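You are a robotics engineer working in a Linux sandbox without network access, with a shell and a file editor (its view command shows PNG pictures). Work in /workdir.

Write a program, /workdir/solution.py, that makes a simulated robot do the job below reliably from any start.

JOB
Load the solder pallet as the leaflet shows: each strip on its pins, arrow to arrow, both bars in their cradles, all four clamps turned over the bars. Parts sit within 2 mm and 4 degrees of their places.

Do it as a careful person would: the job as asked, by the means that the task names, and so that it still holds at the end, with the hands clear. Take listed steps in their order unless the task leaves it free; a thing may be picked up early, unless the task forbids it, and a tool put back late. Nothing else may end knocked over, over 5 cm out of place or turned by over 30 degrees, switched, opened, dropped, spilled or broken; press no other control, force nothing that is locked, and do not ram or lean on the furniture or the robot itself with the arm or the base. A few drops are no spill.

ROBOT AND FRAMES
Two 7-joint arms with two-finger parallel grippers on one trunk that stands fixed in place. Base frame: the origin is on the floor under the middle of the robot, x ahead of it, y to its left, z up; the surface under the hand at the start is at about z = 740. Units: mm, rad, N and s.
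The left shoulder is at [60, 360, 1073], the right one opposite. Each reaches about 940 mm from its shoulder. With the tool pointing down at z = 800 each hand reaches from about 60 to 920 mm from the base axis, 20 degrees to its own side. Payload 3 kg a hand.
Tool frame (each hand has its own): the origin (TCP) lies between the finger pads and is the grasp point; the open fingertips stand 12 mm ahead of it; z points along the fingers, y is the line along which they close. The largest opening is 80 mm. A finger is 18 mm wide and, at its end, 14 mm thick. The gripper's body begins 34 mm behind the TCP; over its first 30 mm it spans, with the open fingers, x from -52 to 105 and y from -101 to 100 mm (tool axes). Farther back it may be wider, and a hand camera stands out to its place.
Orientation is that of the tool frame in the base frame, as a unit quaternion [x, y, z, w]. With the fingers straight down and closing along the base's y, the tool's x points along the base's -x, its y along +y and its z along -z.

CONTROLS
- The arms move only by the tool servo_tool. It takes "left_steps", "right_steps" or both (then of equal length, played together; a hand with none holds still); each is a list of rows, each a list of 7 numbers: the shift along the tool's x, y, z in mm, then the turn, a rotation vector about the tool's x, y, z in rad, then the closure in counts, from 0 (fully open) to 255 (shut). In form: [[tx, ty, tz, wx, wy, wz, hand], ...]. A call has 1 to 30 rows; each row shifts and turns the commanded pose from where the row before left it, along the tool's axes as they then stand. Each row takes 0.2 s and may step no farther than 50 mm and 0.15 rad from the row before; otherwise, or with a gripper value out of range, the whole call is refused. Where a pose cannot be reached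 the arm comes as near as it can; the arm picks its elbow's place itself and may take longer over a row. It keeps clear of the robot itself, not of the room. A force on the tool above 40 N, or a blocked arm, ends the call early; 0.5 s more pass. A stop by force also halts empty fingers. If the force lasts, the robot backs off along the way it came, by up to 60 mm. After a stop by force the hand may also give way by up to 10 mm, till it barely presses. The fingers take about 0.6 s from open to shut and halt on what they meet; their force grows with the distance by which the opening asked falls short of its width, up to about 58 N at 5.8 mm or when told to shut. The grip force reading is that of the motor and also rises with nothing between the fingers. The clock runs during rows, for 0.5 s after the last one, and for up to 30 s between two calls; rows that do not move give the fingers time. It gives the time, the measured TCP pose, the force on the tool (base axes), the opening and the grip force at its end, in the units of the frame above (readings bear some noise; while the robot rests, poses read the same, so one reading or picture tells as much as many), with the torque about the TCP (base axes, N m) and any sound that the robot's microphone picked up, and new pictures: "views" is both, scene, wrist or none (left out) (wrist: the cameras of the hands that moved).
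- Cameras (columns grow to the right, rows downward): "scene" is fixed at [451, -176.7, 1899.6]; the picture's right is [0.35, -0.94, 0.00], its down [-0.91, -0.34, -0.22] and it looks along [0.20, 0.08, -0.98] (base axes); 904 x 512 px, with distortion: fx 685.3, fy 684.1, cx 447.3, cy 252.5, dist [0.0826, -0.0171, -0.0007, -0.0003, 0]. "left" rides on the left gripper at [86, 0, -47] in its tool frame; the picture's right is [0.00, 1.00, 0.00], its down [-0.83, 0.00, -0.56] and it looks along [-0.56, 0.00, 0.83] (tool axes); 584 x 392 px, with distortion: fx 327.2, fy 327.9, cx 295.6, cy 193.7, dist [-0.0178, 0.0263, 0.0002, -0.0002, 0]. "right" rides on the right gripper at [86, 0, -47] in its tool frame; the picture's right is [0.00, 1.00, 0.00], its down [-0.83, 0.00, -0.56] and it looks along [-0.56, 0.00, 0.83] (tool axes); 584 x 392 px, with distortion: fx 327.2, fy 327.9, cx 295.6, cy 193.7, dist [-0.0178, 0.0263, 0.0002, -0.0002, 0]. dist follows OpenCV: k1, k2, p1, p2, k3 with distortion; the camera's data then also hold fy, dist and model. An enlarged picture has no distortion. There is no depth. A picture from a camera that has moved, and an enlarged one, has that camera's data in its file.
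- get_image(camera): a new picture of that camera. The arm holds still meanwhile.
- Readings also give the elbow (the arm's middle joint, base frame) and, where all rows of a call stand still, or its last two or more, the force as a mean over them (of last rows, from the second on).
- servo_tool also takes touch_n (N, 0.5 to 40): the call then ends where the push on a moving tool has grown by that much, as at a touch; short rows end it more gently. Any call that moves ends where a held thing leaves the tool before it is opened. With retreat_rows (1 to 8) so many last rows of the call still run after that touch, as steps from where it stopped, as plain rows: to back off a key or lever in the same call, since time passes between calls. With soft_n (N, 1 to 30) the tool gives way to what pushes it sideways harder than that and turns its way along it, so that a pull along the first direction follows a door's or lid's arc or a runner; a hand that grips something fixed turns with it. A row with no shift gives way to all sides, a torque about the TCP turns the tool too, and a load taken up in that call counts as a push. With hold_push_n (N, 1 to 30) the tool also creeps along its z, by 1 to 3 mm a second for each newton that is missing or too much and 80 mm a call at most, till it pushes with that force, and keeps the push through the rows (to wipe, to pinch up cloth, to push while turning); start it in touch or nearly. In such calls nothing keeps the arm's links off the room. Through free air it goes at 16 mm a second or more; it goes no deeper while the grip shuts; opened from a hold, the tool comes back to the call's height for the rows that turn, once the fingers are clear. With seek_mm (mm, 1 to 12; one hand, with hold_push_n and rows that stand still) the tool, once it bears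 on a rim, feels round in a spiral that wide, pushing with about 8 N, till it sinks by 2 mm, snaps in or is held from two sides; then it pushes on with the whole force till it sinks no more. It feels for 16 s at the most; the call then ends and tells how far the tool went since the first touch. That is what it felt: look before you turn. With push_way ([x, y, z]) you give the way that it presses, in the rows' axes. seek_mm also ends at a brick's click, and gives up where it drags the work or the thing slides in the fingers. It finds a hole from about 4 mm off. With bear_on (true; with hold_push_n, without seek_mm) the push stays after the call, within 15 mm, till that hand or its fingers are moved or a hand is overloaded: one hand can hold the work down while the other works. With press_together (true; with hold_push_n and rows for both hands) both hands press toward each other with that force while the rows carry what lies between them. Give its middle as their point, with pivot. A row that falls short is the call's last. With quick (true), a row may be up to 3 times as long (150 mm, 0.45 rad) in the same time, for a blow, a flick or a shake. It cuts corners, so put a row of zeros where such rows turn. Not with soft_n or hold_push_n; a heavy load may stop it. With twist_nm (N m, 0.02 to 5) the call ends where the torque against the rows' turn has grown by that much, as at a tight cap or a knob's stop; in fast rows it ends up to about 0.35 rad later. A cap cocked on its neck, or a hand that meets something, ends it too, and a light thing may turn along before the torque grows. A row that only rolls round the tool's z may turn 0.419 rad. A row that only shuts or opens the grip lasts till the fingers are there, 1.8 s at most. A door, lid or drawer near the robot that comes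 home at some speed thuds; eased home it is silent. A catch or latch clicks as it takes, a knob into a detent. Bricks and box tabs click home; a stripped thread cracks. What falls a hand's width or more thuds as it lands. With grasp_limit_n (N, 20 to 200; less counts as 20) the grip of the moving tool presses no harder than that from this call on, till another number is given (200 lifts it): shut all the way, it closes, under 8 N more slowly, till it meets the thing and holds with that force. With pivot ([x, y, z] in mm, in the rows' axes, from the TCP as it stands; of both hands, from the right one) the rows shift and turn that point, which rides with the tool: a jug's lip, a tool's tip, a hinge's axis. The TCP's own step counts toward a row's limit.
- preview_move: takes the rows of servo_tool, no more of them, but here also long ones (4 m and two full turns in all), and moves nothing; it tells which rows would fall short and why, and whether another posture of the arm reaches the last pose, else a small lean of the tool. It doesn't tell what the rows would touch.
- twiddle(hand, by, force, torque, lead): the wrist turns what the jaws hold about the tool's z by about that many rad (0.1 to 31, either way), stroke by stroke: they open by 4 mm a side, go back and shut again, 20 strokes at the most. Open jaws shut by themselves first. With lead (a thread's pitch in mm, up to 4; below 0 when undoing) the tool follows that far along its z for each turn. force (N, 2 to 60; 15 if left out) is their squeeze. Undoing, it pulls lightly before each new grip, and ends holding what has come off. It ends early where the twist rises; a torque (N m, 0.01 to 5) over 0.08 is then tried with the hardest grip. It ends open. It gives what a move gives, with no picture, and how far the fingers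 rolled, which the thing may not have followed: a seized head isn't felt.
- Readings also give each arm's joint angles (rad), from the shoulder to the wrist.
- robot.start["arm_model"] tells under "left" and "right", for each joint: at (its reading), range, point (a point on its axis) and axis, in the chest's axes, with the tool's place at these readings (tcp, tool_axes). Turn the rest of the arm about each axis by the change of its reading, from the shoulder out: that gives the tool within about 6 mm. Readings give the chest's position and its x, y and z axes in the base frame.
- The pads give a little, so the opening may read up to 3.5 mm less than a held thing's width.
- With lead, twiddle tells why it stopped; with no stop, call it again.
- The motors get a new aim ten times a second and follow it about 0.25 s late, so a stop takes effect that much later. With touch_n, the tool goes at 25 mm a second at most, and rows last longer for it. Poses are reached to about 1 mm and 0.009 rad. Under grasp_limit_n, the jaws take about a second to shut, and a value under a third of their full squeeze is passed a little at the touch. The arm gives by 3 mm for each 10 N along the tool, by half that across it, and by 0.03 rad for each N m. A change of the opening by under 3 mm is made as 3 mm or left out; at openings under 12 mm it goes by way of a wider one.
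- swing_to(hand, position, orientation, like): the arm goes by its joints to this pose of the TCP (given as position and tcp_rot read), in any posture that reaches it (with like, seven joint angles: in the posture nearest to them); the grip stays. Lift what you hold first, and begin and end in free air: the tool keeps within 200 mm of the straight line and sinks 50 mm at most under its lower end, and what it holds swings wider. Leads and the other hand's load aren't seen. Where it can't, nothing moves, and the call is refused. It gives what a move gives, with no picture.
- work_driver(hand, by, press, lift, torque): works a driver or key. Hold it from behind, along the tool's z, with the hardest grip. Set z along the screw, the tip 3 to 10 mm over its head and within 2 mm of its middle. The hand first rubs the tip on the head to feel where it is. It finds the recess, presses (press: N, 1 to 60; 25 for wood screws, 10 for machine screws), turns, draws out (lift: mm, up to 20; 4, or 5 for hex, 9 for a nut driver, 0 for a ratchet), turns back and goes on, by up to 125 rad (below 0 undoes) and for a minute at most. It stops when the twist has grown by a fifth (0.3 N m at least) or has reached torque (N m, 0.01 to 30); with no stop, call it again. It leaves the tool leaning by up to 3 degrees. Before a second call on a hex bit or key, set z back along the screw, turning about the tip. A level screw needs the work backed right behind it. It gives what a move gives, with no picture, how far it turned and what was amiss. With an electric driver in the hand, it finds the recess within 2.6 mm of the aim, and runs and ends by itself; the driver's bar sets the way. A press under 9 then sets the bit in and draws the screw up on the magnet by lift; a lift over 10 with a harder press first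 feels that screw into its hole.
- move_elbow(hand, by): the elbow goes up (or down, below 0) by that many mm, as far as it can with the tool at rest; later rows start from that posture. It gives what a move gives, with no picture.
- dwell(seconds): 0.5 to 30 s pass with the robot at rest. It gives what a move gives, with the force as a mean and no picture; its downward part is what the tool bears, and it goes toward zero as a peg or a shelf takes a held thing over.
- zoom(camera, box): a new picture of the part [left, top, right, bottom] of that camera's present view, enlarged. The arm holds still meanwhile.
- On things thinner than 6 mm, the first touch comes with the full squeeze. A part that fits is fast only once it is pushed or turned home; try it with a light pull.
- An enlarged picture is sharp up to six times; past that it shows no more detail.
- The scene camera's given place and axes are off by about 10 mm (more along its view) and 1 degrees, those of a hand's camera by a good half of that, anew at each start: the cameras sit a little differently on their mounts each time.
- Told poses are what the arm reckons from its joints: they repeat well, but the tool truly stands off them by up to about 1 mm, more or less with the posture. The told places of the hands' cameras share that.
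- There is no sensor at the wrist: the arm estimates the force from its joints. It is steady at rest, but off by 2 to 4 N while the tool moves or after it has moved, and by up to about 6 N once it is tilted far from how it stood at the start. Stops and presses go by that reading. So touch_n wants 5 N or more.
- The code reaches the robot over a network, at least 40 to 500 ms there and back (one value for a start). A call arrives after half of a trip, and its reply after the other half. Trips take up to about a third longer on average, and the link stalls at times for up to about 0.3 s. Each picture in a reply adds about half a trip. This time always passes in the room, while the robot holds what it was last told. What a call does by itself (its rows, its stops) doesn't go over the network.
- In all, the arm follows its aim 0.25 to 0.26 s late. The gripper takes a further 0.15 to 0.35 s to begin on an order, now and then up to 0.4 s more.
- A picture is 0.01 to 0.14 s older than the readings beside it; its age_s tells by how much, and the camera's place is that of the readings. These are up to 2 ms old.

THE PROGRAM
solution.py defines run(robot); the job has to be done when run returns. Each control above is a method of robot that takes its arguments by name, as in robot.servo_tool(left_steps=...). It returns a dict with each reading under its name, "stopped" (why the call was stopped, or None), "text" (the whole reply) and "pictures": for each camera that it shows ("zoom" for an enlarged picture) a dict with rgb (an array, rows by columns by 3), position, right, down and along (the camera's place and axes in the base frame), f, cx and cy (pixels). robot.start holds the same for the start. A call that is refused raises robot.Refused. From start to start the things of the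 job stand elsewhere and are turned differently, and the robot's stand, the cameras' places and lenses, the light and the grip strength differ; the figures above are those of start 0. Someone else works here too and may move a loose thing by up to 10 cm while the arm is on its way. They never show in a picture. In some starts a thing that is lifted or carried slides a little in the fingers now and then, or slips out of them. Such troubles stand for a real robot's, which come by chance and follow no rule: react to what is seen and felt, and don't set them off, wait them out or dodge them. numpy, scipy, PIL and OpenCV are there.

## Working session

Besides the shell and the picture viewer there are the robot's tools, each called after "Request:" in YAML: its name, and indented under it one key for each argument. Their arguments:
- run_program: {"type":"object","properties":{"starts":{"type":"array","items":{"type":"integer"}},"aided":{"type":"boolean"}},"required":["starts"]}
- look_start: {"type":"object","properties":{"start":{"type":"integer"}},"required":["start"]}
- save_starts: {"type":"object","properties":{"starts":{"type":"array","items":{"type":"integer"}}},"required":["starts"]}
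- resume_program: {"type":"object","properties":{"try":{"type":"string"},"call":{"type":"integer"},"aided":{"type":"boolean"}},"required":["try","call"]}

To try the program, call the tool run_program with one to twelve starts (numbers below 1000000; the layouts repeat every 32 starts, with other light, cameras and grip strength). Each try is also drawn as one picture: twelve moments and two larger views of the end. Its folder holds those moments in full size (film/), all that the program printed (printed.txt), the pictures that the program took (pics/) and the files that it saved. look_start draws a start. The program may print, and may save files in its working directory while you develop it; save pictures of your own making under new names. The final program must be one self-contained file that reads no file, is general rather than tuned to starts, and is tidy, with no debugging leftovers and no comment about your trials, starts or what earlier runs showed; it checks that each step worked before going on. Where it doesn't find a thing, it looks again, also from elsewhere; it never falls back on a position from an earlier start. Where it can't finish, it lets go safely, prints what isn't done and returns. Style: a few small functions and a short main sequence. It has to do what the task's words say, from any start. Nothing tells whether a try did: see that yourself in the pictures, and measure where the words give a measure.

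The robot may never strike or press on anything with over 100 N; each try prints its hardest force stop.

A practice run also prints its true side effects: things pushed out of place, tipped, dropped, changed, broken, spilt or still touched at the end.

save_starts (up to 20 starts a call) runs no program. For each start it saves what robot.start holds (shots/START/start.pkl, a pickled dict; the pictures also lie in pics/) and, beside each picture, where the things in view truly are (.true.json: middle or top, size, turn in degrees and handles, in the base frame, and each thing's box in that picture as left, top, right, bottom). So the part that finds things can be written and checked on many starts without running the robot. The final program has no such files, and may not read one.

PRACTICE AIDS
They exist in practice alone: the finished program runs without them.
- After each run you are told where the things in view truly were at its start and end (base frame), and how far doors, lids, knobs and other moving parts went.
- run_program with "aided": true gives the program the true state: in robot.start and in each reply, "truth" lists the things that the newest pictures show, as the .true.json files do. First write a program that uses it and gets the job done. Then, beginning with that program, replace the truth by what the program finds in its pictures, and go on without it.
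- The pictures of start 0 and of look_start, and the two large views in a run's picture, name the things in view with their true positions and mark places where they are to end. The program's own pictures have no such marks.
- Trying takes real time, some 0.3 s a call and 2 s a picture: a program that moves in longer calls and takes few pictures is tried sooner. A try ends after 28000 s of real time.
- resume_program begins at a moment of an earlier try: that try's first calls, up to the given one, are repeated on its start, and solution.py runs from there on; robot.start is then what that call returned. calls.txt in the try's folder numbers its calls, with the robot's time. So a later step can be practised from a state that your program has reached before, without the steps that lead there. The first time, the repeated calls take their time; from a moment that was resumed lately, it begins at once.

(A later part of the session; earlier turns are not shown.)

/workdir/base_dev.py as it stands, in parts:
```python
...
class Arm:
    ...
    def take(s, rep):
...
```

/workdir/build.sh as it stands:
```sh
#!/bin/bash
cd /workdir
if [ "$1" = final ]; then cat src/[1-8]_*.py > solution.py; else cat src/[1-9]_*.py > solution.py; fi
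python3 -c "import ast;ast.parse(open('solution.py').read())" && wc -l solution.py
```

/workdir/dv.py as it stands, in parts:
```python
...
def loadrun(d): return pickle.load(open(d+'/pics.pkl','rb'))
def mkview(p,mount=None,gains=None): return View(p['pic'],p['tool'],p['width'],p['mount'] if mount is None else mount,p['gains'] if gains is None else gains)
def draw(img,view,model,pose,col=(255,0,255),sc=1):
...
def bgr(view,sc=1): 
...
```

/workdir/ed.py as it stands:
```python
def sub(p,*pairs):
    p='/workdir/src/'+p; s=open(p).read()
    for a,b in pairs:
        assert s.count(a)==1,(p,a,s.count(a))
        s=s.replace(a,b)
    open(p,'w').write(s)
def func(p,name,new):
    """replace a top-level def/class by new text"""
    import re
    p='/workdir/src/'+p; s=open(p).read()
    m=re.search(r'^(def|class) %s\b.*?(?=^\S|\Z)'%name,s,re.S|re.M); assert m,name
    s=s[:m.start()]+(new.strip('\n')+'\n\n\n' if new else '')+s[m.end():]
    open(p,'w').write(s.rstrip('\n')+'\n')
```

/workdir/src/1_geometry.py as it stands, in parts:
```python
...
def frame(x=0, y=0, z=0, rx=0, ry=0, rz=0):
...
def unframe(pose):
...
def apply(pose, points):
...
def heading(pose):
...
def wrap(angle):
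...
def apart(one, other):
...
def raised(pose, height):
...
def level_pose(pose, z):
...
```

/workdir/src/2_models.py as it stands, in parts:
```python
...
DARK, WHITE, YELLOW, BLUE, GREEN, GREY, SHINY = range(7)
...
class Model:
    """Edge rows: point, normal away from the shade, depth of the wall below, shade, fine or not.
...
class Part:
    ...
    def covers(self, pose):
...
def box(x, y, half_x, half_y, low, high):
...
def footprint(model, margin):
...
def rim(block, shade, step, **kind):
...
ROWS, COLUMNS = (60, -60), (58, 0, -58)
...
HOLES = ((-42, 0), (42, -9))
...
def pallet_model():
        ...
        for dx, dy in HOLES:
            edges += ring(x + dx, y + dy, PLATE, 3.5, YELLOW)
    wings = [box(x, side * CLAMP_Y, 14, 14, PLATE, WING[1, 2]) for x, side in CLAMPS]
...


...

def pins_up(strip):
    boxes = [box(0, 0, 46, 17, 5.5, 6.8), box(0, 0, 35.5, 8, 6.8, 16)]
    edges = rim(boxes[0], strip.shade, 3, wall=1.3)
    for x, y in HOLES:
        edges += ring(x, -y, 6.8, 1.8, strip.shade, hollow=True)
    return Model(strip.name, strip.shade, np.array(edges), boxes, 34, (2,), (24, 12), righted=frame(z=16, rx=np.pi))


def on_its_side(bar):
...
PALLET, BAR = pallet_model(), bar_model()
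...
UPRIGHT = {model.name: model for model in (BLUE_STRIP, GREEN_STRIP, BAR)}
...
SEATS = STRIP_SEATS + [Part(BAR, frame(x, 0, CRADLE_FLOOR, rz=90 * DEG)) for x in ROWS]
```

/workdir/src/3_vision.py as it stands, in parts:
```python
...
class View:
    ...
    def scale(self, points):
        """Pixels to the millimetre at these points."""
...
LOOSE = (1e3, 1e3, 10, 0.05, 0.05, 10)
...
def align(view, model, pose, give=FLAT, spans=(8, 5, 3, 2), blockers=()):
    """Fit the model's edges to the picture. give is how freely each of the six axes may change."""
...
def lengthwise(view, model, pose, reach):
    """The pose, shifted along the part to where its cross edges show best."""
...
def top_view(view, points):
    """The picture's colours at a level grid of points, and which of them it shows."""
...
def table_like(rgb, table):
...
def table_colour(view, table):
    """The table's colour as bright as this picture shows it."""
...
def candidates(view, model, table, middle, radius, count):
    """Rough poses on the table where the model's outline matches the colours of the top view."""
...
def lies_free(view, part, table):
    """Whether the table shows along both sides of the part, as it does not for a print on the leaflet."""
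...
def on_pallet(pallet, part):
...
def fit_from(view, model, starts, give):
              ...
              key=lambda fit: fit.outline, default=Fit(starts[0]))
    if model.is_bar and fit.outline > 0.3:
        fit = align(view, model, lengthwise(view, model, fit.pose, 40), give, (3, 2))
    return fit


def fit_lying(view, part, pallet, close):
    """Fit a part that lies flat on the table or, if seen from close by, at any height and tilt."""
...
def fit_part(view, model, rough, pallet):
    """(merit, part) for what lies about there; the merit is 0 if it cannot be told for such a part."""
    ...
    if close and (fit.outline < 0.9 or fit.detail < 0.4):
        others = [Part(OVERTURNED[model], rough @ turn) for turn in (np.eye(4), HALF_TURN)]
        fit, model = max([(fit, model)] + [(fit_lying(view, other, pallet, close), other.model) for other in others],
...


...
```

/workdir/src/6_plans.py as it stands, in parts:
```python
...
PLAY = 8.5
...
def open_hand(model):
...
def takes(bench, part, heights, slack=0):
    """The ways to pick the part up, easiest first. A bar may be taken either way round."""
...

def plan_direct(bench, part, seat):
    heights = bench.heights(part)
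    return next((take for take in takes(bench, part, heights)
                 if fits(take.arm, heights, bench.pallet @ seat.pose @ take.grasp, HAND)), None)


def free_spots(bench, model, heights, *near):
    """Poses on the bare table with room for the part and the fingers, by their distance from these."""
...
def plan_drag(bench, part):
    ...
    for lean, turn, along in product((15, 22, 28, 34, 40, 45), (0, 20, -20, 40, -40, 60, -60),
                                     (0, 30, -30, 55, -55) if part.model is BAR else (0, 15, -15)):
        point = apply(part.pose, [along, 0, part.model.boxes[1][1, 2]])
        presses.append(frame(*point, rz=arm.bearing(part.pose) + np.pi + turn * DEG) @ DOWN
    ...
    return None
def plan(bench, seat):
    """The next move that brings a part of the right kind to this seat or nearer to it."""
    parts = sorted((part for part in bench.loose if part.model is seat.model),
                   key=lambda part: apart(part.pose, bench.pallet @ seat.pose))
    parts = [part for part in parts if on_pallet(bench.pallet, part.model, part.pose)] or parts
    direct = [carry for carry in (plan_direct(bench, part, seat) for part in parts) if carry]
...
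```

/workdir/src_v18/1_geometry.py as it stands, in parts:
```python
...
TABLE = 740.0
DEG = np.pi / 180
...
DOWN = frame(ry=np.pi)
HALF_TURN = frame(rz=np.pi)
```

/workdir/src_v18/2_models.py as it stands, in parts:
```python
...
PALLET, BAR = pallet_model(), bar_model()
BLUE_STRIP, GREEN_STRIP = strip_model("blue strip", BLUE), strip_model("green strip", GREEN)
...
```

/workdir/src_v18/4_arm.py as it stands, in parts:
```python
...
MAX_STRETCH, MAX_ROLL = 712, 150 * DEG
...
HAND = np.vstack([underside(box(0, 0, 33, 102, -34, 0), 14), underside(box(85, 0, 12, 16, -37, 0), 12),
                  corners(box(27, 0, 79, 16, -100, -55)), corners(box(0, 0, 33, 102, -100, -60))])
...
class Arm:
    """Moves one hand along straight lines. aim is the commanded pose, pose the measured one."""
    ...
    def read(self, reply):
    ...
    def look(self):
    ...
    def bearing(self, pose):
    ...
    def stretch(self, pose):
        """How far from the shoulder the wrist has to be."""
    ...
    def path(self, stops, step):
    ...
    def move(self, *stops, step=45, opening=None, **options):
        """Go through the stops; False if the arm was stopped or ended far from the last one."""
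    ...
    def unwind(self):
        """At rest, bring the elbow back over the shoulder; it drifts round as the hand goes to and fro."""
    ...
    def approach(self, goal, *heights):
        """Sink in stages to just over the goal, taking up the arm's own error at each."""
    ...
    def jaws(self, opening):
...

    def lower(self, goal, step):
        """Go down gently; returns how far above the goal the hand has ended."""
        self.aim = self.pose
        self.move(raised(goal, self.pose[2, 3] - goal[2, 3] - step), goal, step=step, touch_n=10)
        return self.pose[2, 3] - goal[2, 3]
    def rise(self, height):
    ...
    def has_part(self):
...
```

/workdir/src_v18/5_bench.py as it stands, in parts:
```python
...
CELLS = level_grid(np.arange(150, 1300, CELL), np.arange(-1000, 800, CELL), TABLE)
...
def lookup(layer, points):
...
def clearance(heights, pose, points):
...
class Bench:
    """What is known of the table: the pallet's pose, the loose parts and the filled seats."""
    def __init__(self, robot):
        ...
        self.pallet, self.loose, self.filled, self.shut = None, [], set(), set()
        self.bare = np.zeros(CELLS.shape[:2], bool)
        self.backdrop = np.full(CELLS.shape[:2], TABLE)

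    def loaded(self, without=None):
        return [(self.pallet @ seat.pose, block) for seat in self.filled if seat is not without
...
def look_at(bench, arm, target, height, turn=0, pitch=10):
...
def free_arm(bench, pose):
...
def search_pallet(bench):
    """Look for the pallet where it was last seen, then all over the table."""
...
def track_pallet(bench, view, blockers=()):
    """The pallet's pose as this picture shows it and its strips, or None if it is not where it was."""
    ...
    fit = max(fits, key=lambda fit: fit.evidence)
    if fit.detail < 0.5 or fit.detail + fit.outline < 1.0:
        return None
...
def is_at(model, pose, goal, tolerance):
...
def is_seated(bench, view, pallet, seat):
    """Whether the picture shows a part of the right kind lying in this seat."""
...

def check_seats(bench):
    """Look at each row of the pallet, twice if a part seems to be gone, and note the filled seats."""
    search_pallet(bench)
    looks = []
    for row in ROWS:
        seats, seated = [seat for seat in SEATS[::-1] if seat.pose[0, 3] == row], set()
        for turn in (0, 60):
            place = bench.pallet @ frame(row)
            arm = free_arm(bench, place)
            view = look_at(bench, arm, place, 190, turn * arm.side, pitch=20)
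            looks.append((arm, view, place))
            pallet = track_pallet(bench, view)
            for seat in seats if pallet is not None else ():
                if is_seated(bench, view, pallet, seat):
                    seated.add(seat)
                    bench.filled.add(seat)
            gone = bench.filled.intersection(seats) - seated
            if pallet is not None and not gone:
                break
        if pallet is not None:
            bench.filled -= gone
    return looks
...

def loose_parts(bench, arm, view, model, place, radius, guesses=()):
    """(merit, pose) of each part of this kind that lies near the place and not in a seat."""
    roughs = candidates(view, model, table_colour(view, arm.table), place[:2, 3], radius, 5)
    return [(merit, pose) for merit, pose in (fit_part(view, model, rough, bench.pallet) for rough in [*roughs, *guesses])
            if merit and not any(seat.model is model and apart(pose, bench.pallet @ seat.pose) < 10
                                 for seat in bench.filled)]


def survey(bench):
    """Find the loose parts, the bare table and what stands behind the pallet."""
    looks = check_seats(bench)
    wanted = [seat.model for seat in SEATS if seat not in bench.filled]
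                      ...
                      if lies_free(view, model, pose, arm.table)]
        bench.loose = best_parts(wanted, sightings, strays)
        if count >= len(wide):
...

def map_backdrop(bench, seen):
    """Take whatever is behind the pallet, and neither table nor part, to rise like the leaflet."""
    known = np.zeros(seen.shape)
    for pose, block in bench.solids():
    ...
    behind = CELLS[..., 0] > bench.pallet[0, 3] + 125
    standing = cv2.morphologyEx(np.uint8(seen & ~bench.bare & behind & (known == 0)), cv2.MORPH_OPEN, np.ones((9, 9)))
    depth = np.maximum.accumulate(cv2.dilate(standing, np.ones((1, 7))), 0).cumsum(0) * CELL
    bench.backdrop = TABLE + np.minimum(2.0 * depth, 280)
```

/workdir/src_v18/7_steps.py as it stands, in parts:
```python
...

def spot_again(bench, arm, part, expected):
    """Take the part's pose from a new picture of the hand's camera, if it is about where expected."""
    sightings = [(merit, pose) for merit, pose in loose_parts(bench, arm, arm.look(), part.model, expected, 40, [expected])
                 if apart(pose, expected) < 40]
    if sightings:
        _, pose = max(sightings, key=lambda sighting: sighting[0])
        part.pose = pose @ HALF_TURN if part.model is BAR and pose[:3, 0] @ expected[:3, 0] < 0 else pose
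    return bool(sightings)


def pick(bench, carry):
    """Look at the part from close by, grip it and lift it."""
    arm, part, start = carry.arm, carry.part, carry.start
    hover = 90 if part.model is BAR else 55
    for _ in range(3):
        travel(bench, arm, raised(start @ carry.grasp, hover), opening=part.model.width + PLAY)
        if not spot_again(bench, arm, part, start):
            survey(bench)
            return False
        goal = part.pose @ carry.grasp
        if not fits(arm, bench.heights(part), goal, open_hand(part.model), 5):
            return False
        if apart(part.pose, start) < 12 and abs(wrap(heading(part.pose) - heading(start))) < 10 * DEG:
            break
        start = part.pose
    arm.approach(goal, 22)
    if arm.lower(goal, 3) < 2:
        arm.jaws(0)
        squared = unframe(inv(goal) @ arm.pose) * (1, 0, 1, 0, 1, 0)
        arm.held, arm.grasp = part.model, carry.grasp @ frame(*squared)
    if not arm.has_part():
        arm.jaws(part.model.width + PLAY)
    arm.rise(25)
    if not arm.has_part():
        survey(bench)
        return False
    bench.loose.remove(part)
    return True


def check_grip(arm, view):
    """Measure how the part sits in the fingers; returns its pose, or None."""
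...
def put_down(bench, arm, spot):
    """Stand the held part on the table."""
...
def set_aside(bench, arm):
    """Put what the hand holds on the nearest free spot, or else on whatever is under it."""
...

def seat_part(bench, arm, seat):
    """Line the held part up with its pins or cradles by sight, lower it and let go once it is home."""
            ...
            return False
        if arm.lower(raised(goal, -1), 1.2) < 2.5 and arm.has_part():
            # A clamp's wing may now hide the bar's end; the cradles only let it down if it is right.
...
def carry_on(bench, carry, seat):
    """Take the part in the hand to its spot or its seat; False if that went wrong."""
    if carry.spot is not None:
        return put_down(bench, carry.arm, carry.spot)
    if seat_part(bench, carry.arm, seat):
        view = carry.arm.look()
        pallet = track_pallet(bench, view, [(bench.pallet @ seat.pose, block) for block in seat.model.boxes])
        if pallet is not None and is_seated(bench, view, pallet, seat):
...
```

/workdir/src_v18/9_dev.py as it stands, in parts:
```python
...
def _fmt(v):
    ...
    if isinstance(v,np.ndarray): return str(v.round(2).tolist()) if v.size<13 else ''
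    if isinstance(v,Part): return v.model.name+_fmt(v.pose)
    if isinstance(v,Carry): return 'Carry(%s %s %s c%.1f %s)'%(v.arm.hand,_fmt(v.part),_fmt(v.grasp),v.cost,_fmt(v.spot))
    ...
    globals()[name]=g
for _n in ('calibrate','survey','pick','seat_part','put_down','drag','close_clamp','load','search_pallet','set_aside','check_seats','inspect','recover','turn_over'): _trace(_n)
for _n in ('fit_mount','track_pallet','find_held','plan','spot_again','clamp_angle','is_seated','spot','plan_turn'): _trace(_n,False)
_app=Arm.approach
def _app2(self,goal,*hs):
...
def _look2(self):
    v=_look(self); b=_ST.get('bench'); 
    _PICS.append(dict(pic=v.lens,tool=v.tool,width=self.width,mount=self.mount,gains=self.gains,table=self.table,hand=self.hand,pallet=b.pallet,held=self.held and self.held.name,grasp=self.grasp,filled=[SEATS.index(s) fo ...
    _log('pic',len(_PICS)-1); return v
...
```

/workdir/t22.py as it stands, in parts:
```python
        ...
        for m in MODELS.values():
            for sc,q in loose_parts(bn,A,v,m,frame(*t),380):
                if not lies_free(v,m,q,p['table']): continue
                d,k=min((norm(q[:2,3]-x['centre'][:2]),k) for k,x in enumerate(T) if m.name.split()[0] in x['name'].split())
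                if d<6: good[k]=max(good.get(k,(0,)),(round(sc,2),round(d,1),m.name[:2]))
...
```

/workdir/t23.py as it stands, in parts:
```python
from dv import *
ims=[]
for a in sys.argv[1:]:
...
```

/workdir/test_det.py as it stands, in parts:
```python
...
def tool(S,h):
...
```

View /workdir/pics/t6.png

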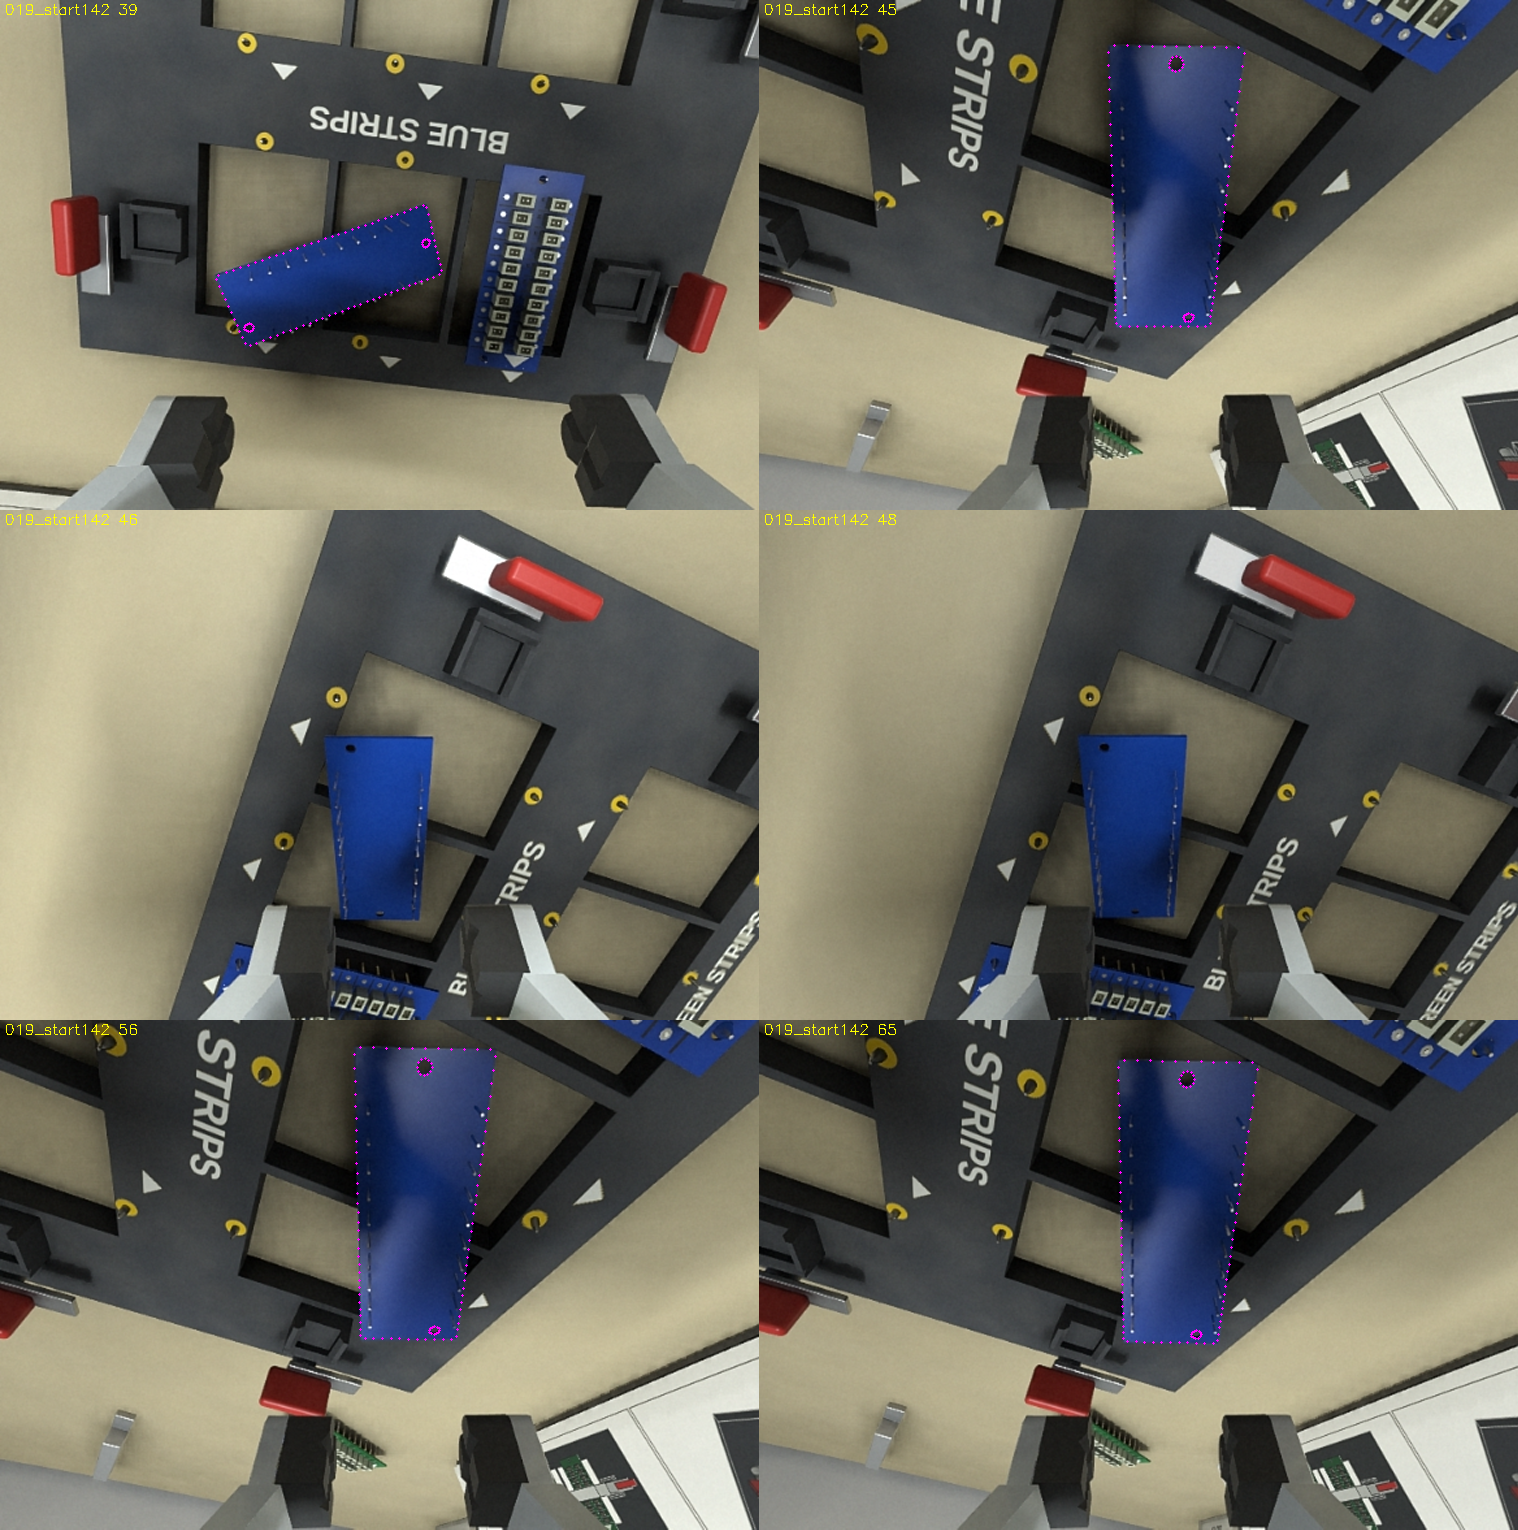

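```bash
cd /workdir && cat > t29.py <<'E'
from dv import *
R=loadrun('runs/019_start142'); p=R['pics'][46]; v=mkview(p); model=BLUE_STRIP
for r in candidates(v,model,table_colour(v,p['table']),np.array([734,-295]),60,5):
    print(r[:3,3],heading(r)/DEG, v.scale(r[:3,3]))
    for m,t in ((model,np.eye(4)),(OVERTURNED[model],np.eye(4)),(OVERTURNED[model],HALF_TURN)):
        f=fit_lying(v,Part(m,r@t),p['pallet'],True); print('  ',unframe(f.pose).round(2),f.outline,f.detail)
E
python3 t29.py
```

```text
[ 736. -297.  740.] 114.0 1.8708832004685099
   [ 7.3424e+02 -2.9602e+02  7.4720e+02 -2.0000e-01  3.0000e-01  1.9500e+00] 1.0 0.0
   [ 7.3422e+02 -2.9491e+02  7.5066e+02 -2.0000e-01  2.9000e-01  1.9600e+00] 1.0 0.0
   [ 7.3424e+02 -2.9495e+02  7.5073e+02 -2.6000e-01 -1.8000e-01 -1.1600e+00] 1.0 0.4
```

```bash
cd /workdir && python3 - <<'E'
from ed import *
func('2_models.py','pins_up','''
def pins_up(strip):
    board = box(0, 0, 46, 17, 5.5, 6.8)
    edges = rim(board, strip.shade, 3, wall=1.3)
    for x, y in HOLES:
        edges += ring(x, -y, 6.8, 1.6, strip.shade, 20, hollow=True)
    return Model(strip.name, strip.shade, np.array(edges), [board], 34, (2,), (24, 12), righted=frame(z=16, rx=np.pi))
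''')
func('2_models.py','ring','''
def ring(x, y, z, radius, shade, count, hollow=False):
    ways = [np.array([np.cos(a), np.sin(a)]) for a in np.arange(count) * 2 * np.pi / count]
    return [[*(way * radius + (x, y)), z, *(-way if hollow else way), 0, shade, True] for way in ways]
''')
sub('2_models.py',('PLATE, 3.5, YELLOW)','PLATE, 3.5, YELLOW, 12)'))

# ---- arm
sub('4_arm.py',('''    def lower(self, goal, step):''','''    def lower(self, goal, step, force=10):'''),('step=step, touch_n=10)','step=step, touch_n=force)'))

# ---- bench
sub('5_bench.py',
 ('''        self.bare = np.zeros(CELLS.shape[:2], bool)
''','''        self.seen, self.bare = np.zeros((2, *CELLS.shape[:2]), bool)
'''),
 ('''    def loaded(self, without=None):''','''    def missing(self):
        """The kinds of part that are needed and not known to lie anywhere."""
        needed = Counter(seat.model for seat in SEATS if seat not in self.filled)
        return list(needed - Counter(UPRIGHT[part.model.name] for part in self.loose))

    def lacks(self, part):
        return UPRIGHT[part.model.name] in self.missing() and not any(known.covers(part.pose) for known in self.loose)

    def note(self, sightings):
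        """Take the best of the (merit, part) sightings for the missing parts."""
        for merit, part in sorted(sightings, key=lambda sighting: -sighting[0]):
            if merit and self.lacks(part):
                self.loose.append(part)

    def loaded(self, without=None):'''))
func('5_bench.py','travel','''
def routes(bench, arm, goal):
    """Stops on ways to the goal, best first. A part goes low, so that it cannot fall far, and round the clamps."""
    start, shape = arm.aim, arm.shape()

    def above(pose, level, pull=0):
        inward = frame(rz=arm.bearing(pose))[:2, 0] * -min(pull, max(arm.stretch(pose) - 450, 0))
        return frame(*inward, max(TABLE + level - apply(pose, shape)[:, 2].min(), 0)) @ pose

    if arm.held is not None and apart(start, goal) > 40:
        gates = [frame(min(bench.pallet[0, 3] - 170 - pose[0, 3], 0)) @ pose for pose in (start, goal)]
        for detour in ([], gates[1:], gates):
            if all(map(arm.reaches, detour)):
                yield [above(pose, 28) for pose in (start, *detour, goal)]
    for level, pull in product((62, 120, 200), (0, 80, 160, 240)):
        yield [above(start, level), above(start, level, pull), above(goal, level, pull), above(goal, level)]


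def travel(bench, arm, goal, opening=None):
    """Go up, over everything and down to the goal. The other arm, and a twisted one, first go to rest."""
    for each in bench.arms if goal is not arm.rest else ():
        if abs(each.joints[0]) > 1.3 or each is not arm and apart(each.pose, each.rest) > 30:
            travel(bench, each, each.rest)
    arm.opening = arm.opening if opening is None else opening
    heights, shape = bench.heights(), arm.shape()
    for stops in routes(bench, arm, goal):
        if all(arm.stretch(pose) < MAX_STRETCH + 5 and clearance(heights, pose, shape) > 5
               for pose in arm.path(stops, 20)[1:-1]):
            break
    arrived = arm.move(*stops, goal, step=45 if arm.held is None else 35)
    if goal is arm.rest:
        arm.unwind()
    return arrived
''')
func('5_bench.py','check_seats','''
def check_seats(bench):
    """Look at each row of the pallet, twice if a part seems to be gone, and note the filled seats."""
    search_pallet(bench)
    for row in ROWS:
        seats, seated = [seat for seat in SEATS[::-1] if seat.pose[0, 3] == row], set()
        for turn in (0, 60):
            place = bench.pallet @ frame(row)
            arm = free_arm(bench, place)
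            view = look_at(bench, arm, place, 190, turn * arm.side, pitch=20)
            pallet = track_pallet(bench, view)
            for seat in seats if pallet is not None else ():
                if is_seated(bench, view, pallet, seat):
                    seated.add(seat)
                    bench.filled.add(seat)
            gone = bench.filled.intersection(seats) - seated
            if pallet is not None and not gone:
                break
        if pallet is not None:
            bench.filled -= gone
''')
func('5_bench.py','loose_parts','''
def loose_parts(bench, arm, view, model, place, radius, guesses=()):
    """(merit, part) for all that looks like this kind of part, near the place and not in a filled seat."""
    def seated(pose):
        return any(seat.model is model and is_at(model, *(level_pose(p, 0) for p in (pose @ turn, bench.pallet @ seat.pose)), 10)
                   for seat in bench.filled for turn in (np.eye(4), HALF_TURN))

    roughs = candidates(view, model, table_colour(view, arm.table), place[:2, 3], radius, 6)
    fits = [fit_part(view, model, rough, bench.pallet) for rough in [*roughs, *guesses] if not seated(rough)]
    return [(merit, part) for merit, part in fits if not seated(part.pose)]
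''')
func('5_bench.py','best_parts','')
func('5_bench.py','survey','''
def sweep(bench, views):
    """Look over the table from above. Notes the parts that lie free; returns all that may be a part."""
    sightings = []
    for x, y, height in views:
        arm, place = bench.arms[y > 0], bench.pallet @ frame(x, y)
        view = look_at(bench, arm, place, height)
        rgb, valid = top_view(view, CELLS)
        bench.seen |= valid
        bench.bare |= valid & table_like(rgb, table_colour(view, arm.table))
        sightings += [(merit * lies_free(view, part, arm.table), part) for model in bench.missing()
                      for merit, part in loose_parts(bench, arm, view, model, place, 380)]
    bench.note(sightings)
    map_backdrop(bench)
    return [part for _, part in sightings]


def inspect(bench, suspects, turn):
    """Look from close by at what may be a missing part that has fallen on the pallet, against something or over."""
    visited = []
    for part in sorted(suspects, key=lambda part: apart(part.pose, bench.pallet)):
        around = lookup(bench.bare, apply(part.pose, footprint(part.model, 25))).mean()
        if (bench.lacks(part) and (around > 0.2 or on_pallet(bench.pallet, part))
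                and not any(other.model is part.model and apart(other.pose, part.pose) < 30 for other in visited)):
            visited.append(part)
            arm = free_arm(bench, part.pose)
            view = look_at(bench, arm, part.pose, 180, turn * arm.side, pitch=20)
            bench.note(loose_parts(bench, arm, view, UPRIGHT[part.model.name], part.pose, 60, [part.pose]))
            map_backdrop(bench)


def survey(bench):
    """Find the loose parts, the bare table and what stands behind the pallet; look harder while one is missing."""
    check_seats(bench)
    bench.loose, bench.seen[:], bench.bare[:] = [], False, False
    wide = [(0, y, 400) for y in (-350, -120, 120, 350)]
    near = [(x, y, 300) for y in (440, 240, 50, -50, -240, -440) for x in (-130, 130)]
    for views, turn in ((wide, 0), (near, 70)):
        inspect(bench, sweep(bench, views), turn)
        if not bench.missing():
            return
''')
sub('5_bench.py',('def map_backdrop(bench, seen):','def map_backdrop(bench):'),
 ('''    known = np.zeros(seen.shape)''','''    known = np.zeros(CELLS.shape[:2])'''),
 ('''    standing = cv2.morphologyEx(np.uint8(seen & ~bench.bare & behind & (known == 0)), cv2.MORPH_OPEN, np.ones((9, 9)))
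''','''    standing = np.uint8(bench.seen & ~bench.bare & behind & (known == 0))
    standing = cv2.morphologyEx(standing, cv2.MORPH_OPEN, np.ones((9, 9)))
'''),
 ('fit.detail + fit.outline < 1.0','fit.quality < 1.0'))

# ---- plans
func('6_plans.py','plan_direct','''
def plan_direct(bench, part, seat):
    """Carry the part straight to its seat; for an overturned part any grasp will do."""
    heights, target = bench.heights(part), bench.pallet @ seat.pose
    return next((take for take in takes(bench, part, heights)
                 if part.model is not seat.model or fits(take.arm, heights, target @ take.grasp, HAND)), None)
''')
sub('6_plans.py',('if part.model is BAR else (0, 15, -15)','if part.model.is_bar else (0, 15, -15)'),('part.model.boxes[1][1, 2]','part.model.boxes[-1][1, 2]'),
 ('if part.model is seat.model),','if part.model.name == seat.model.name),'),
 ('on_pallet(bench.pallet, part.model, part.pose)','on_pallet(bench.pallet, part)'))

# ---- steps
func('7_steps.py','spot_again','''
def spot_again(bench, arm, part, expected):
    """Take the part's pose from a new picture of the hand's camera, if it is about where expected."""
    sightings = loose_parts(bench, arm, arm.look(), UPRIGHT[part.model.name], expected, 40, [expected])
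    merit, found = max((sighting for sighting in sightings if apart(sighting[1].pose, expected) < 40),
                       key=lambda sighting: sighting[0], default=(0, None))
    if merit:
        backwards = found.model is BAR and found.pose[:3, 0] @ expected[:3, 0] < 0
        part.model, part.pose = found.model, found.pose @ HALF_TURN if backwards else found.pose
    return merit > 0
''')
func('7_steps.py','pick','''
def pick(bench, carry):
    """Look at the part from close by, grip it and lift it."""
    arm, part, model, start = carry.arm, carry.part, carry.part.model, carry.start
    for _ in range(3):
        travel(bench, arm, raised(start @ carry.grasp, 90 if model.is_bar else 55), opening=model.width + PLAY)
        if not spot_again(bench, arm, part, start):
            survey(bench)
            return False
        goal = part.pose @ carry.grasp
        if part.model is not model or not fits(arm, bench.heights(part), goal, open_hand(model), 5):
            return False
        if apart(part.pose, start) < 12 and abs(wrap(heading(part.pose) - heading(start))) < 10 * DEG:
            break
        start = part.pose
    arm.approach(goal, 22)
    if arm.lower(goal, 3) < 3:
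        arm.jaws(0)
        squared = unframe(inv(goal) @ arm.pose) * (1, 0, 1, 0, 1, 0)
        arm.held, arm.grasp = model, carry.grasp @ frame(*squared)
    if not arm.has_part():
        arm.jaws(model.width + PLAY)
    arm.rise(25)
    if not arm.has_part():
        survey(bench)
        return False
    bench.loose.remove(part)
    return True
''')
sub('7_steps.py',
 ('''def seat_part(bench, arm, seat):''','''def turn_over(bench, giver):
    """Pass an overturned part to the other hand, which takes it by its far end and stands it on its foot."""
    model, taker = giver.held, next(arm for arm in bench.arms if arm is not giver)
    upright = UPRIGHT[model.name]
    given = inv(model.righted) @ giver.grasp
    taken = frame(rz=np.pi * (given[0, 3] < 0)) @ frame(-model.shifts[0], 0, 17) @ DOWN
    meetings = [bench.pallet @ frame(-60, 220, 240, rz=turn) @ frame(rx=roll * DEG)
                for turn in (0, np.pi) for roll in range(0, 360, 45)]
    meeting = max(meetings, key=lambda pose: min((pose @ grasp)[:3, 2] @ (0, -arm.side, -1)
                                                 for arm, grasp in ((giver, given), (taker, taken))))
    giver.rise(100)
    if travel(bench, giver, meeting @ given) and check_grip(giver, giver.look()) is not None:
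        goal = giver.pose @ inv(giver.grasp) @ model.righted @ taken
        if taker.move(goal @ frame(z=-100), opening=60) and taker.move(goal, step=5, touch_n=12):
            taker.jaws(0)
            taker.held, taker.grasp = replace(upright, width=2 * upright.boxes[0][1, 1]), taken
        (giver if taker.has_part() else taker).jaws(60)
        for arm in (giver, taker) if giver.has_part() is False else (taker, giver):
            arm.move(arm.aim @ frame(z=-80), step=15)
    set_aside(bench, taker)


def seat_part(bench, arm, seat):'''),
 ('if arm.lower(raised(goal, -1), 1.2) < 2.5 and','if arm.lower(raised(goal, -1), 1.2, 18 if model is BAR else 10) < 2.5 and'),
 ('''    if carry.spot is not None:
        return put_down(bench, carry.arm, carry.spot)
    if seat_part(bench, carry.arm, seat):''','''    if carry.spot is not None:
        return put_down(bench, carry.arm, carry.spot)
    if carry.arm.held is not seat.model:
        turn_over(bench, carry.arm)
    elif seat_part(bench, carry.arm, seat):'''))
sub('9_dev.py',("held=self.held and self.held.name,","held=self.held and self.held.name,over=self.held and self.held.righted is not None,"),
 ("return v.model.name+_fmt(v.pose)","return v.model.name+('OVER' if v.model.righted is not None else '')+_fmt(v.pose)"),
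 ("'inspect','recover',","'sweep',"),
 ("_app=Arm.approach","""_note=Bench.note
def _note2(self,s):
    n=len(self.loose); _note(self,s); _log('noted',*self.loose[n:],'missing',*self.missing())
Bench.note=_note2
_app=Arm.approach"""))
E
./build.sh && python3 t28.py 019_start142:46,48:bl && python3 t_plan.py | awk '{$2="";print}' | grep -c FAIL
```

```text
1417 solution.py
019_start142 46 OVER m2.17 o0.62 d0.57 (738.1 -302.6 z15.5 h-67 t11) 1.7s
019_start142 48 OVER m2.11 o0.63 d0.50 (737.6 -301.9 z13.8 h-67 t11) 1.5s
0
```

```bash
cd /workdir && cat > t29.py <<'E'
from dv import *
R=loadrun('runs/019_start142'); p=R['pics'][46]; v=mkview(p); m=OVERTURNED[BLUE_STRIP]
f=fit_lying(v,Part(m,frame(734.2,-295,750.7,-.26,-.18,-1.16)),p['pallet'],True); print(unframe(f.pose).round(2),f.outline,f.detail)
im=bgr(v,5); draw(im,v,m,f.pose,sc=5); cv2.imwrite('pics/t6.png',im[800:1650,1150:1750])
for r in candidates(v,BLUE_STRIP,table_colour(v,p['table']),np.array([730,-270]),160,5): print(r[:3,3],heading(r)/DEG)
c=v.pose; t=c[:3,3]+c[:3,2]*(c[2,3]-TABLE)/-c[2,2]
for r in candidates(v,BLUE_STRIP,table_colour(v,p['table']),t[:2],160,5): print(r[:3,3],heading(r)/DEG)
E
python3 t29.py
```

```text
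[ 7.3421e+02 -2.9510e+02  7.5061e+02 -2.8000e-01 -1.7000e-01 -1.1600e+00] 1.0 1.0
[ 736. -298.  740.] 114.0
[ 736.62139325 -298.7474807   740.        ] 114.0
```

View /workdir/pics/t6.png

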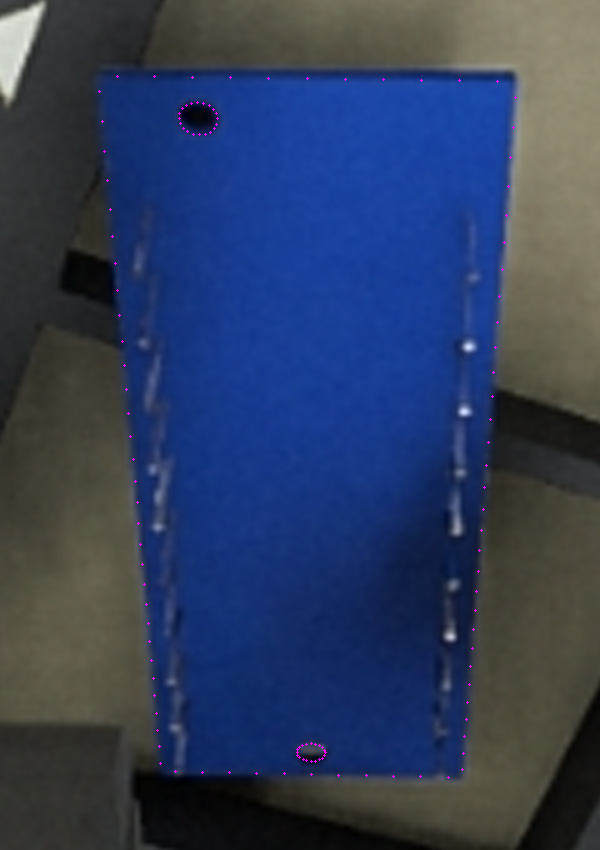

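```bash
cd /workdir && python3 - <<'E'
from ed import *
sub('3_vision.py',
 ('''    if model.is_bar and fit.outline > 0.3:
        fit = align(view, model, lengthwise(view, model, fit.pose, 40), give, (3, 2))
    return fit
''','''    if fit.outline < 0.3:
        return fit
    if model.is_bar:
        return align(view, model, lengthwise(view, model, fit.pose, 40), give, (3, 2))
    return align(view, model, fit.pose, give, spans) if fit.outline < 0.9 else fit
'''),
 ('Part(OVERTURNED[model], rough @ turn)','Part(OVERTURNED[model], (fit.pose if fit.outline > 0.6 else rough) @ turn)'))
E
python3 t28.py 019_start142:39,45,46,48:bl 019_start138:36:gr 018_start99:29:bl
python3 - <<'E'
import re
s=open('/workdir/t22.py').read()
s=s.replace("for sc,q in loose_parts(bn,A,v,m,frame(*t),380):\n                if not lies_free(v,m,q,p['table']): continue","for sc,q in loose_parts(bn,A,v,m,frame(*t),380):\n                if not sc or not lies_free(v,q,p['table']): continue\n                q=q.pose")
open('/workdir/t22.py','w').write(s)
E
python3 t22.py runs/019_*
```

```text
019_start142 39 OVER m3.25 o1.00 d1.00 (734.3 -295.3 z10.8 h-66 t17) 1.5s
019_start142 45 OVER m4.05 o1.00 d1.00 (734.2 -295.2 z10.8 h-66 t18) OVER m5.37 o1.00 d1.00 (734.2 -295.1 z10.9 h-66 t18) 3.3s
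019_start142 46 OVER m3.76 o1.00 d1.00 (734.2 -295.1 z10.8 h-66 t18) 1.9s
019_start142 48 OVER m3.55 o1.00 d1.00 (734.3 -295.4 z10.9 h-66 t18) 1.6s
019_start138 36 UP m2.67 o1.00 d1.00 (573.0 -81.3 z0.2 h84 t5) 0.6s
018_start99 29 UP m4.35 o1.00 d1.00 (798.2 -67.6 z10.2 h-24 t10) 0.7s
019_start128 8 ba:1.09/1.8 bl:1.26/0.9 bl:1.54/0.8 bl:0.91/4.0 gr:1.05/1.9 gr:1.16/2.3 gr:1.49/0.7 ba:1.44/0.5 BAD 8s
019_start129 8 ba:1.41/0.6 bl:1.27/3.1 bl:1.31/0.8 bl:1.57/1.1 gr:0.90/2.1 gr:0.27/2.7 ba:1.43/1.2 gr:1.12/0.4 BAD 9s
019_start133 8 ba:1.37/0.8 gr:1.82/0.6 bl:2.00/0.6 gr:2.15/0.8 ba:1.73/0.9 bl:1.84/0.7 gr:2.00/0.8 bl:1.17/0.5 BAD 19s
019_start135 8 ba:1.24/0.3 bl:1.03/4.5 bl:1.33/0.7 gr:1.41/0.1 bl:1.01/3.6 gr:0.99/3.3 ba:1.46/1.2 gr:1.31/1.5 BAD 9s
019_start136 8 ba:1.39/0.4 bl:1.08/2.4 bl:1.37/0.6 gr:0.91/2.8 ba:1.31/1.4 bl:0.98/3.8 gr:0.96/4.3 gr:0.86/3.0 BAD 8s
019_start138 7 ba:1.21/0.1 bl:1.16/2.9 bl:1.59/0.2 gr:1.36/1.1 gr:1.30/1.0 ba:1.34/0.2 bl:1.50/0.9 BAD 16:gre/1.15/590 8s
019_start140 8 ba:1.37/0.8 bl:1.23/3.3 bl:1.37/0.7 gr:0.81/1.0 gr:1.33/1.3 ba:1.43/0.9 bl:0.92/3.4 gr:1.13/4.2 BAD 8s
019_start142 8 ba:1.40/0.8 bl:1.22/5.4 gr:1.01/2.9 ba:1.52/2.0 bl:1.60/1.8 gr:0.92/1.7 bl:1.07/5.6 gr:1.03/4.4 BAD 8s
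```

```bash
cd /workdir && python3 - <<'E'
from ed import *
sub('7_steps.py',('''        (giver if taker.has_part() else taker).jaws(60)
        for arm in (giver, taker) if giver.has_part() is False else (taker, giver):
            arm.move(arm.aim @ frame(z=-80), step=15)
''','''        free = giver if taker.has_part() else taker
        free.jaws(60)
        free.held = None
        free.move(free.aim @ frame(z=-100), step=15)
'''))
E
./build.sh; sed -n 104,109p runs/019_start142/calls.txt | cut -c1-150; sed -n 106,109p runs/019_start138/calls.txt | cut -c1-150; cat lg.sh
```

```text
1420 solution.py
104 221.2 s servo_tool
105 222.7 s servo_tool
106 227.5 s servo_tool
107 227.7 s get_image
108 234.5 s servo_tool
109 234.7 s get_image
106 215.7 s servo_tool
107 217.6 s servo_tool
108 217.8 s get_image
109 221.6 s servo_tool
#!/bin/bash
# brief log
grep -v '^ *\.[0-9]* .* t [0-9.]* $\|^ *err\|^ *fit \|^ *pic ' $1/log.txt | cut -c1-${2:-170}
```

Request:
resume_program:
  try: "019_start142"
  call: 106

```text
start 142: the program ran to its end; ended at 362 s after 60 calls; force stops 0; side effects: none; picture: runs/020_start142/film.png
truly, at the start (base frame, mm): green socket strip middle [764.0, 201.0, 748.0], turned -97.0 degrees; green socket strip middle [780.0, -525.0, 748.0], turned -128.0 degrees; green socket strip middle [769.0, -30.0, 748.0], turned 105.0 degrees; blue socket strip middle [627.0, -510.0, 748.0], turned 95.0 degrees; blue socket strip middle [691.0, 83.0, 748.0], turned 172.0 degrees; blue socket strip middle [481.0, -436.0, 748.0], turned -162.0 degrees; hold-down bar middle [510.0, -119.0, 749.0], turned 88.0 degrees; hold-down bar middle [610.0, -698.0, 749.0], turned -99.0 degrees; front right turn clamp middle [608.0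, -389.0, 774.0], turned to 0.0 degrees (shut 0.0, open 90.0); front left turn clamp middle [608.0, -151.0, 774.0], turned to 0.0 degrees (shut 0.0, open 90.0); black solder pallet middle [665.0, -270.0, 752.0], turned -90.0 degrees; back right turn clamp middle [728.0, -389.0, 774.0], turned to 0.0 degrees (shut 0.0, open 90.0); back left turn clamp middle [728.0, -151.0, 774.0], turned to 0.0 degrees (shut 0.0, open 90.0)
truly, at the end (base frame, mm): green socket strip middle [764.0, 201.0, 748.0], turned -97.0 degrees; green socket strip middle [780.0, -525.0, 748.0], turned -128.0 degrees; green socket strip middle [769.0, -30.0, 748.0], turned 105.0 degrees; blue socket strip middle [734.0, -292.0, 759.0], turned 22.0 degrees; blue socket strip middle [725.0, -212.0, 751.0], turned -90.0 degrees; blue socket strip middle [481.0, -436.0, 748.0], turned -162.0 degrees; hold-down bar middle [510.0, -119.0, 749.0], turned 88.0 degrees; hold-down bar middle [610.0, -698.0, 749.0], turned -99.0 degrees; front right turn clamp middle [608.0, -389.0, 774.0], turned to 0.0 degrees (shut 0.0, open 90.0); sealed lead carton middle [742.0, 666.0, 1000.0], turned -87.0 degrees; back right turn clamp middle [728.0, -389.0, 774.0], turned to 0.0 degrees (shut 0.0, open 90.0); black solder pallet middle [665.0, -270.0, 752.0], turned -90.0 degrees
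truly, parts that move: front right turn clamp turns from 0 (shut) to 90 (open) degrees: 0 at the start, 0 to 0 on the way, 0 at the end; front left turn clamp turns from 0 (shut) to 90 (open) degrees: 0 at the start, 0 to 0 on the way, 0 at the end; back right turn clamp turns from 0 (shut) to 90 (open) degrees: 0 at the start, 0 to 0 on the way, 0 at the end; back left turn clamp turns from 0 (shut) to 90 (open) degrees: 0 at the start, 0 to 0 on the way, 0 at the end
Stopped: the left camera could not be calibrated
Not done: a blue strip is not in its place; a blue strip is not in its place; a blue strip is not in its place; a green strip is not in its place; a green strip is not in its place; a green strip is not in its place; a bar is not in its place; a bar is not in its place; a clamp is not turned over its bar; a clamp is not turned over its bar; a clamp is not turned over its bar; a clamp is not turned over its bar
```

```bash
cd /workdir && ./lg.sh runs/020_start142 | head -30; grep -h "fit_mount" runs/01[5689]_*/log.txt | awk '{print $2}' | sort | uniq -c | tr '\n' ' '
```

```text
>search_pallet 
<search_pallet  0.3s
>calibrate  left
  >search_pallet 
  <search_pallet  0.3s
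  >search_pallet 
  <search_pallet  0.3s
  >search_pallet 
  <search_pallet  0.3s
>set_aside  right
<set_aside None 0.0s
>set_aside  left
<set_aside None 0.0s
END
      1 0.23       1 0.24       3 0.25       1 0.26       2 0.27       3 0.28       1 0.29       5 0.30       2 0.31       4 0.32       2 0.33       3 0.34       1 0.35       2 0.36       1 0.38       1 0.39       1 0.47       1 0.48       1 0.59 
```

```bash
cd /workdir && cat > t29.py <<'E'
from dv import *
R=loadrun('runs/020_start142')
for i in range(1,7):
    p=R['pics'][i]; v=mkview(p); table=np.percentile(v.rgb.reshape(-1,3),70,axis=0); out=[]
    for rough in candidates(v,PALLET,table,p['pallet'][:2,3],140,2):
        for turn in (np.eye(4),HALF_TURN):
            f=align(v,PALLET,rough@turn,LOOSE,(10,6,3,2)); out.append('%.2f/%.2f/%d'%(f.outline,f.detail,len(f.marks[0])))
    print(i,v.tool[:3,3].round(),*out)
E
python3 t29.py; python3 t23.py 020_start142:1,2,3,4,5,6
```

```text
1 [ 597. -197.  930.] 0.73/0.85/174 0.78/0.07/15
2 [ 602. -230.  900.] 0.78/0.83/169 0.79/0.07/14
3 [ 614. -215.  878.]
4 [ 667. -166.  908.] 0.22/0.07/14 0.22/0.07/14
5 [ 635. -250.  886.] 0.88/0.88/174 0.88/0.04/9
6 [ 630. -205.  878.]
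```

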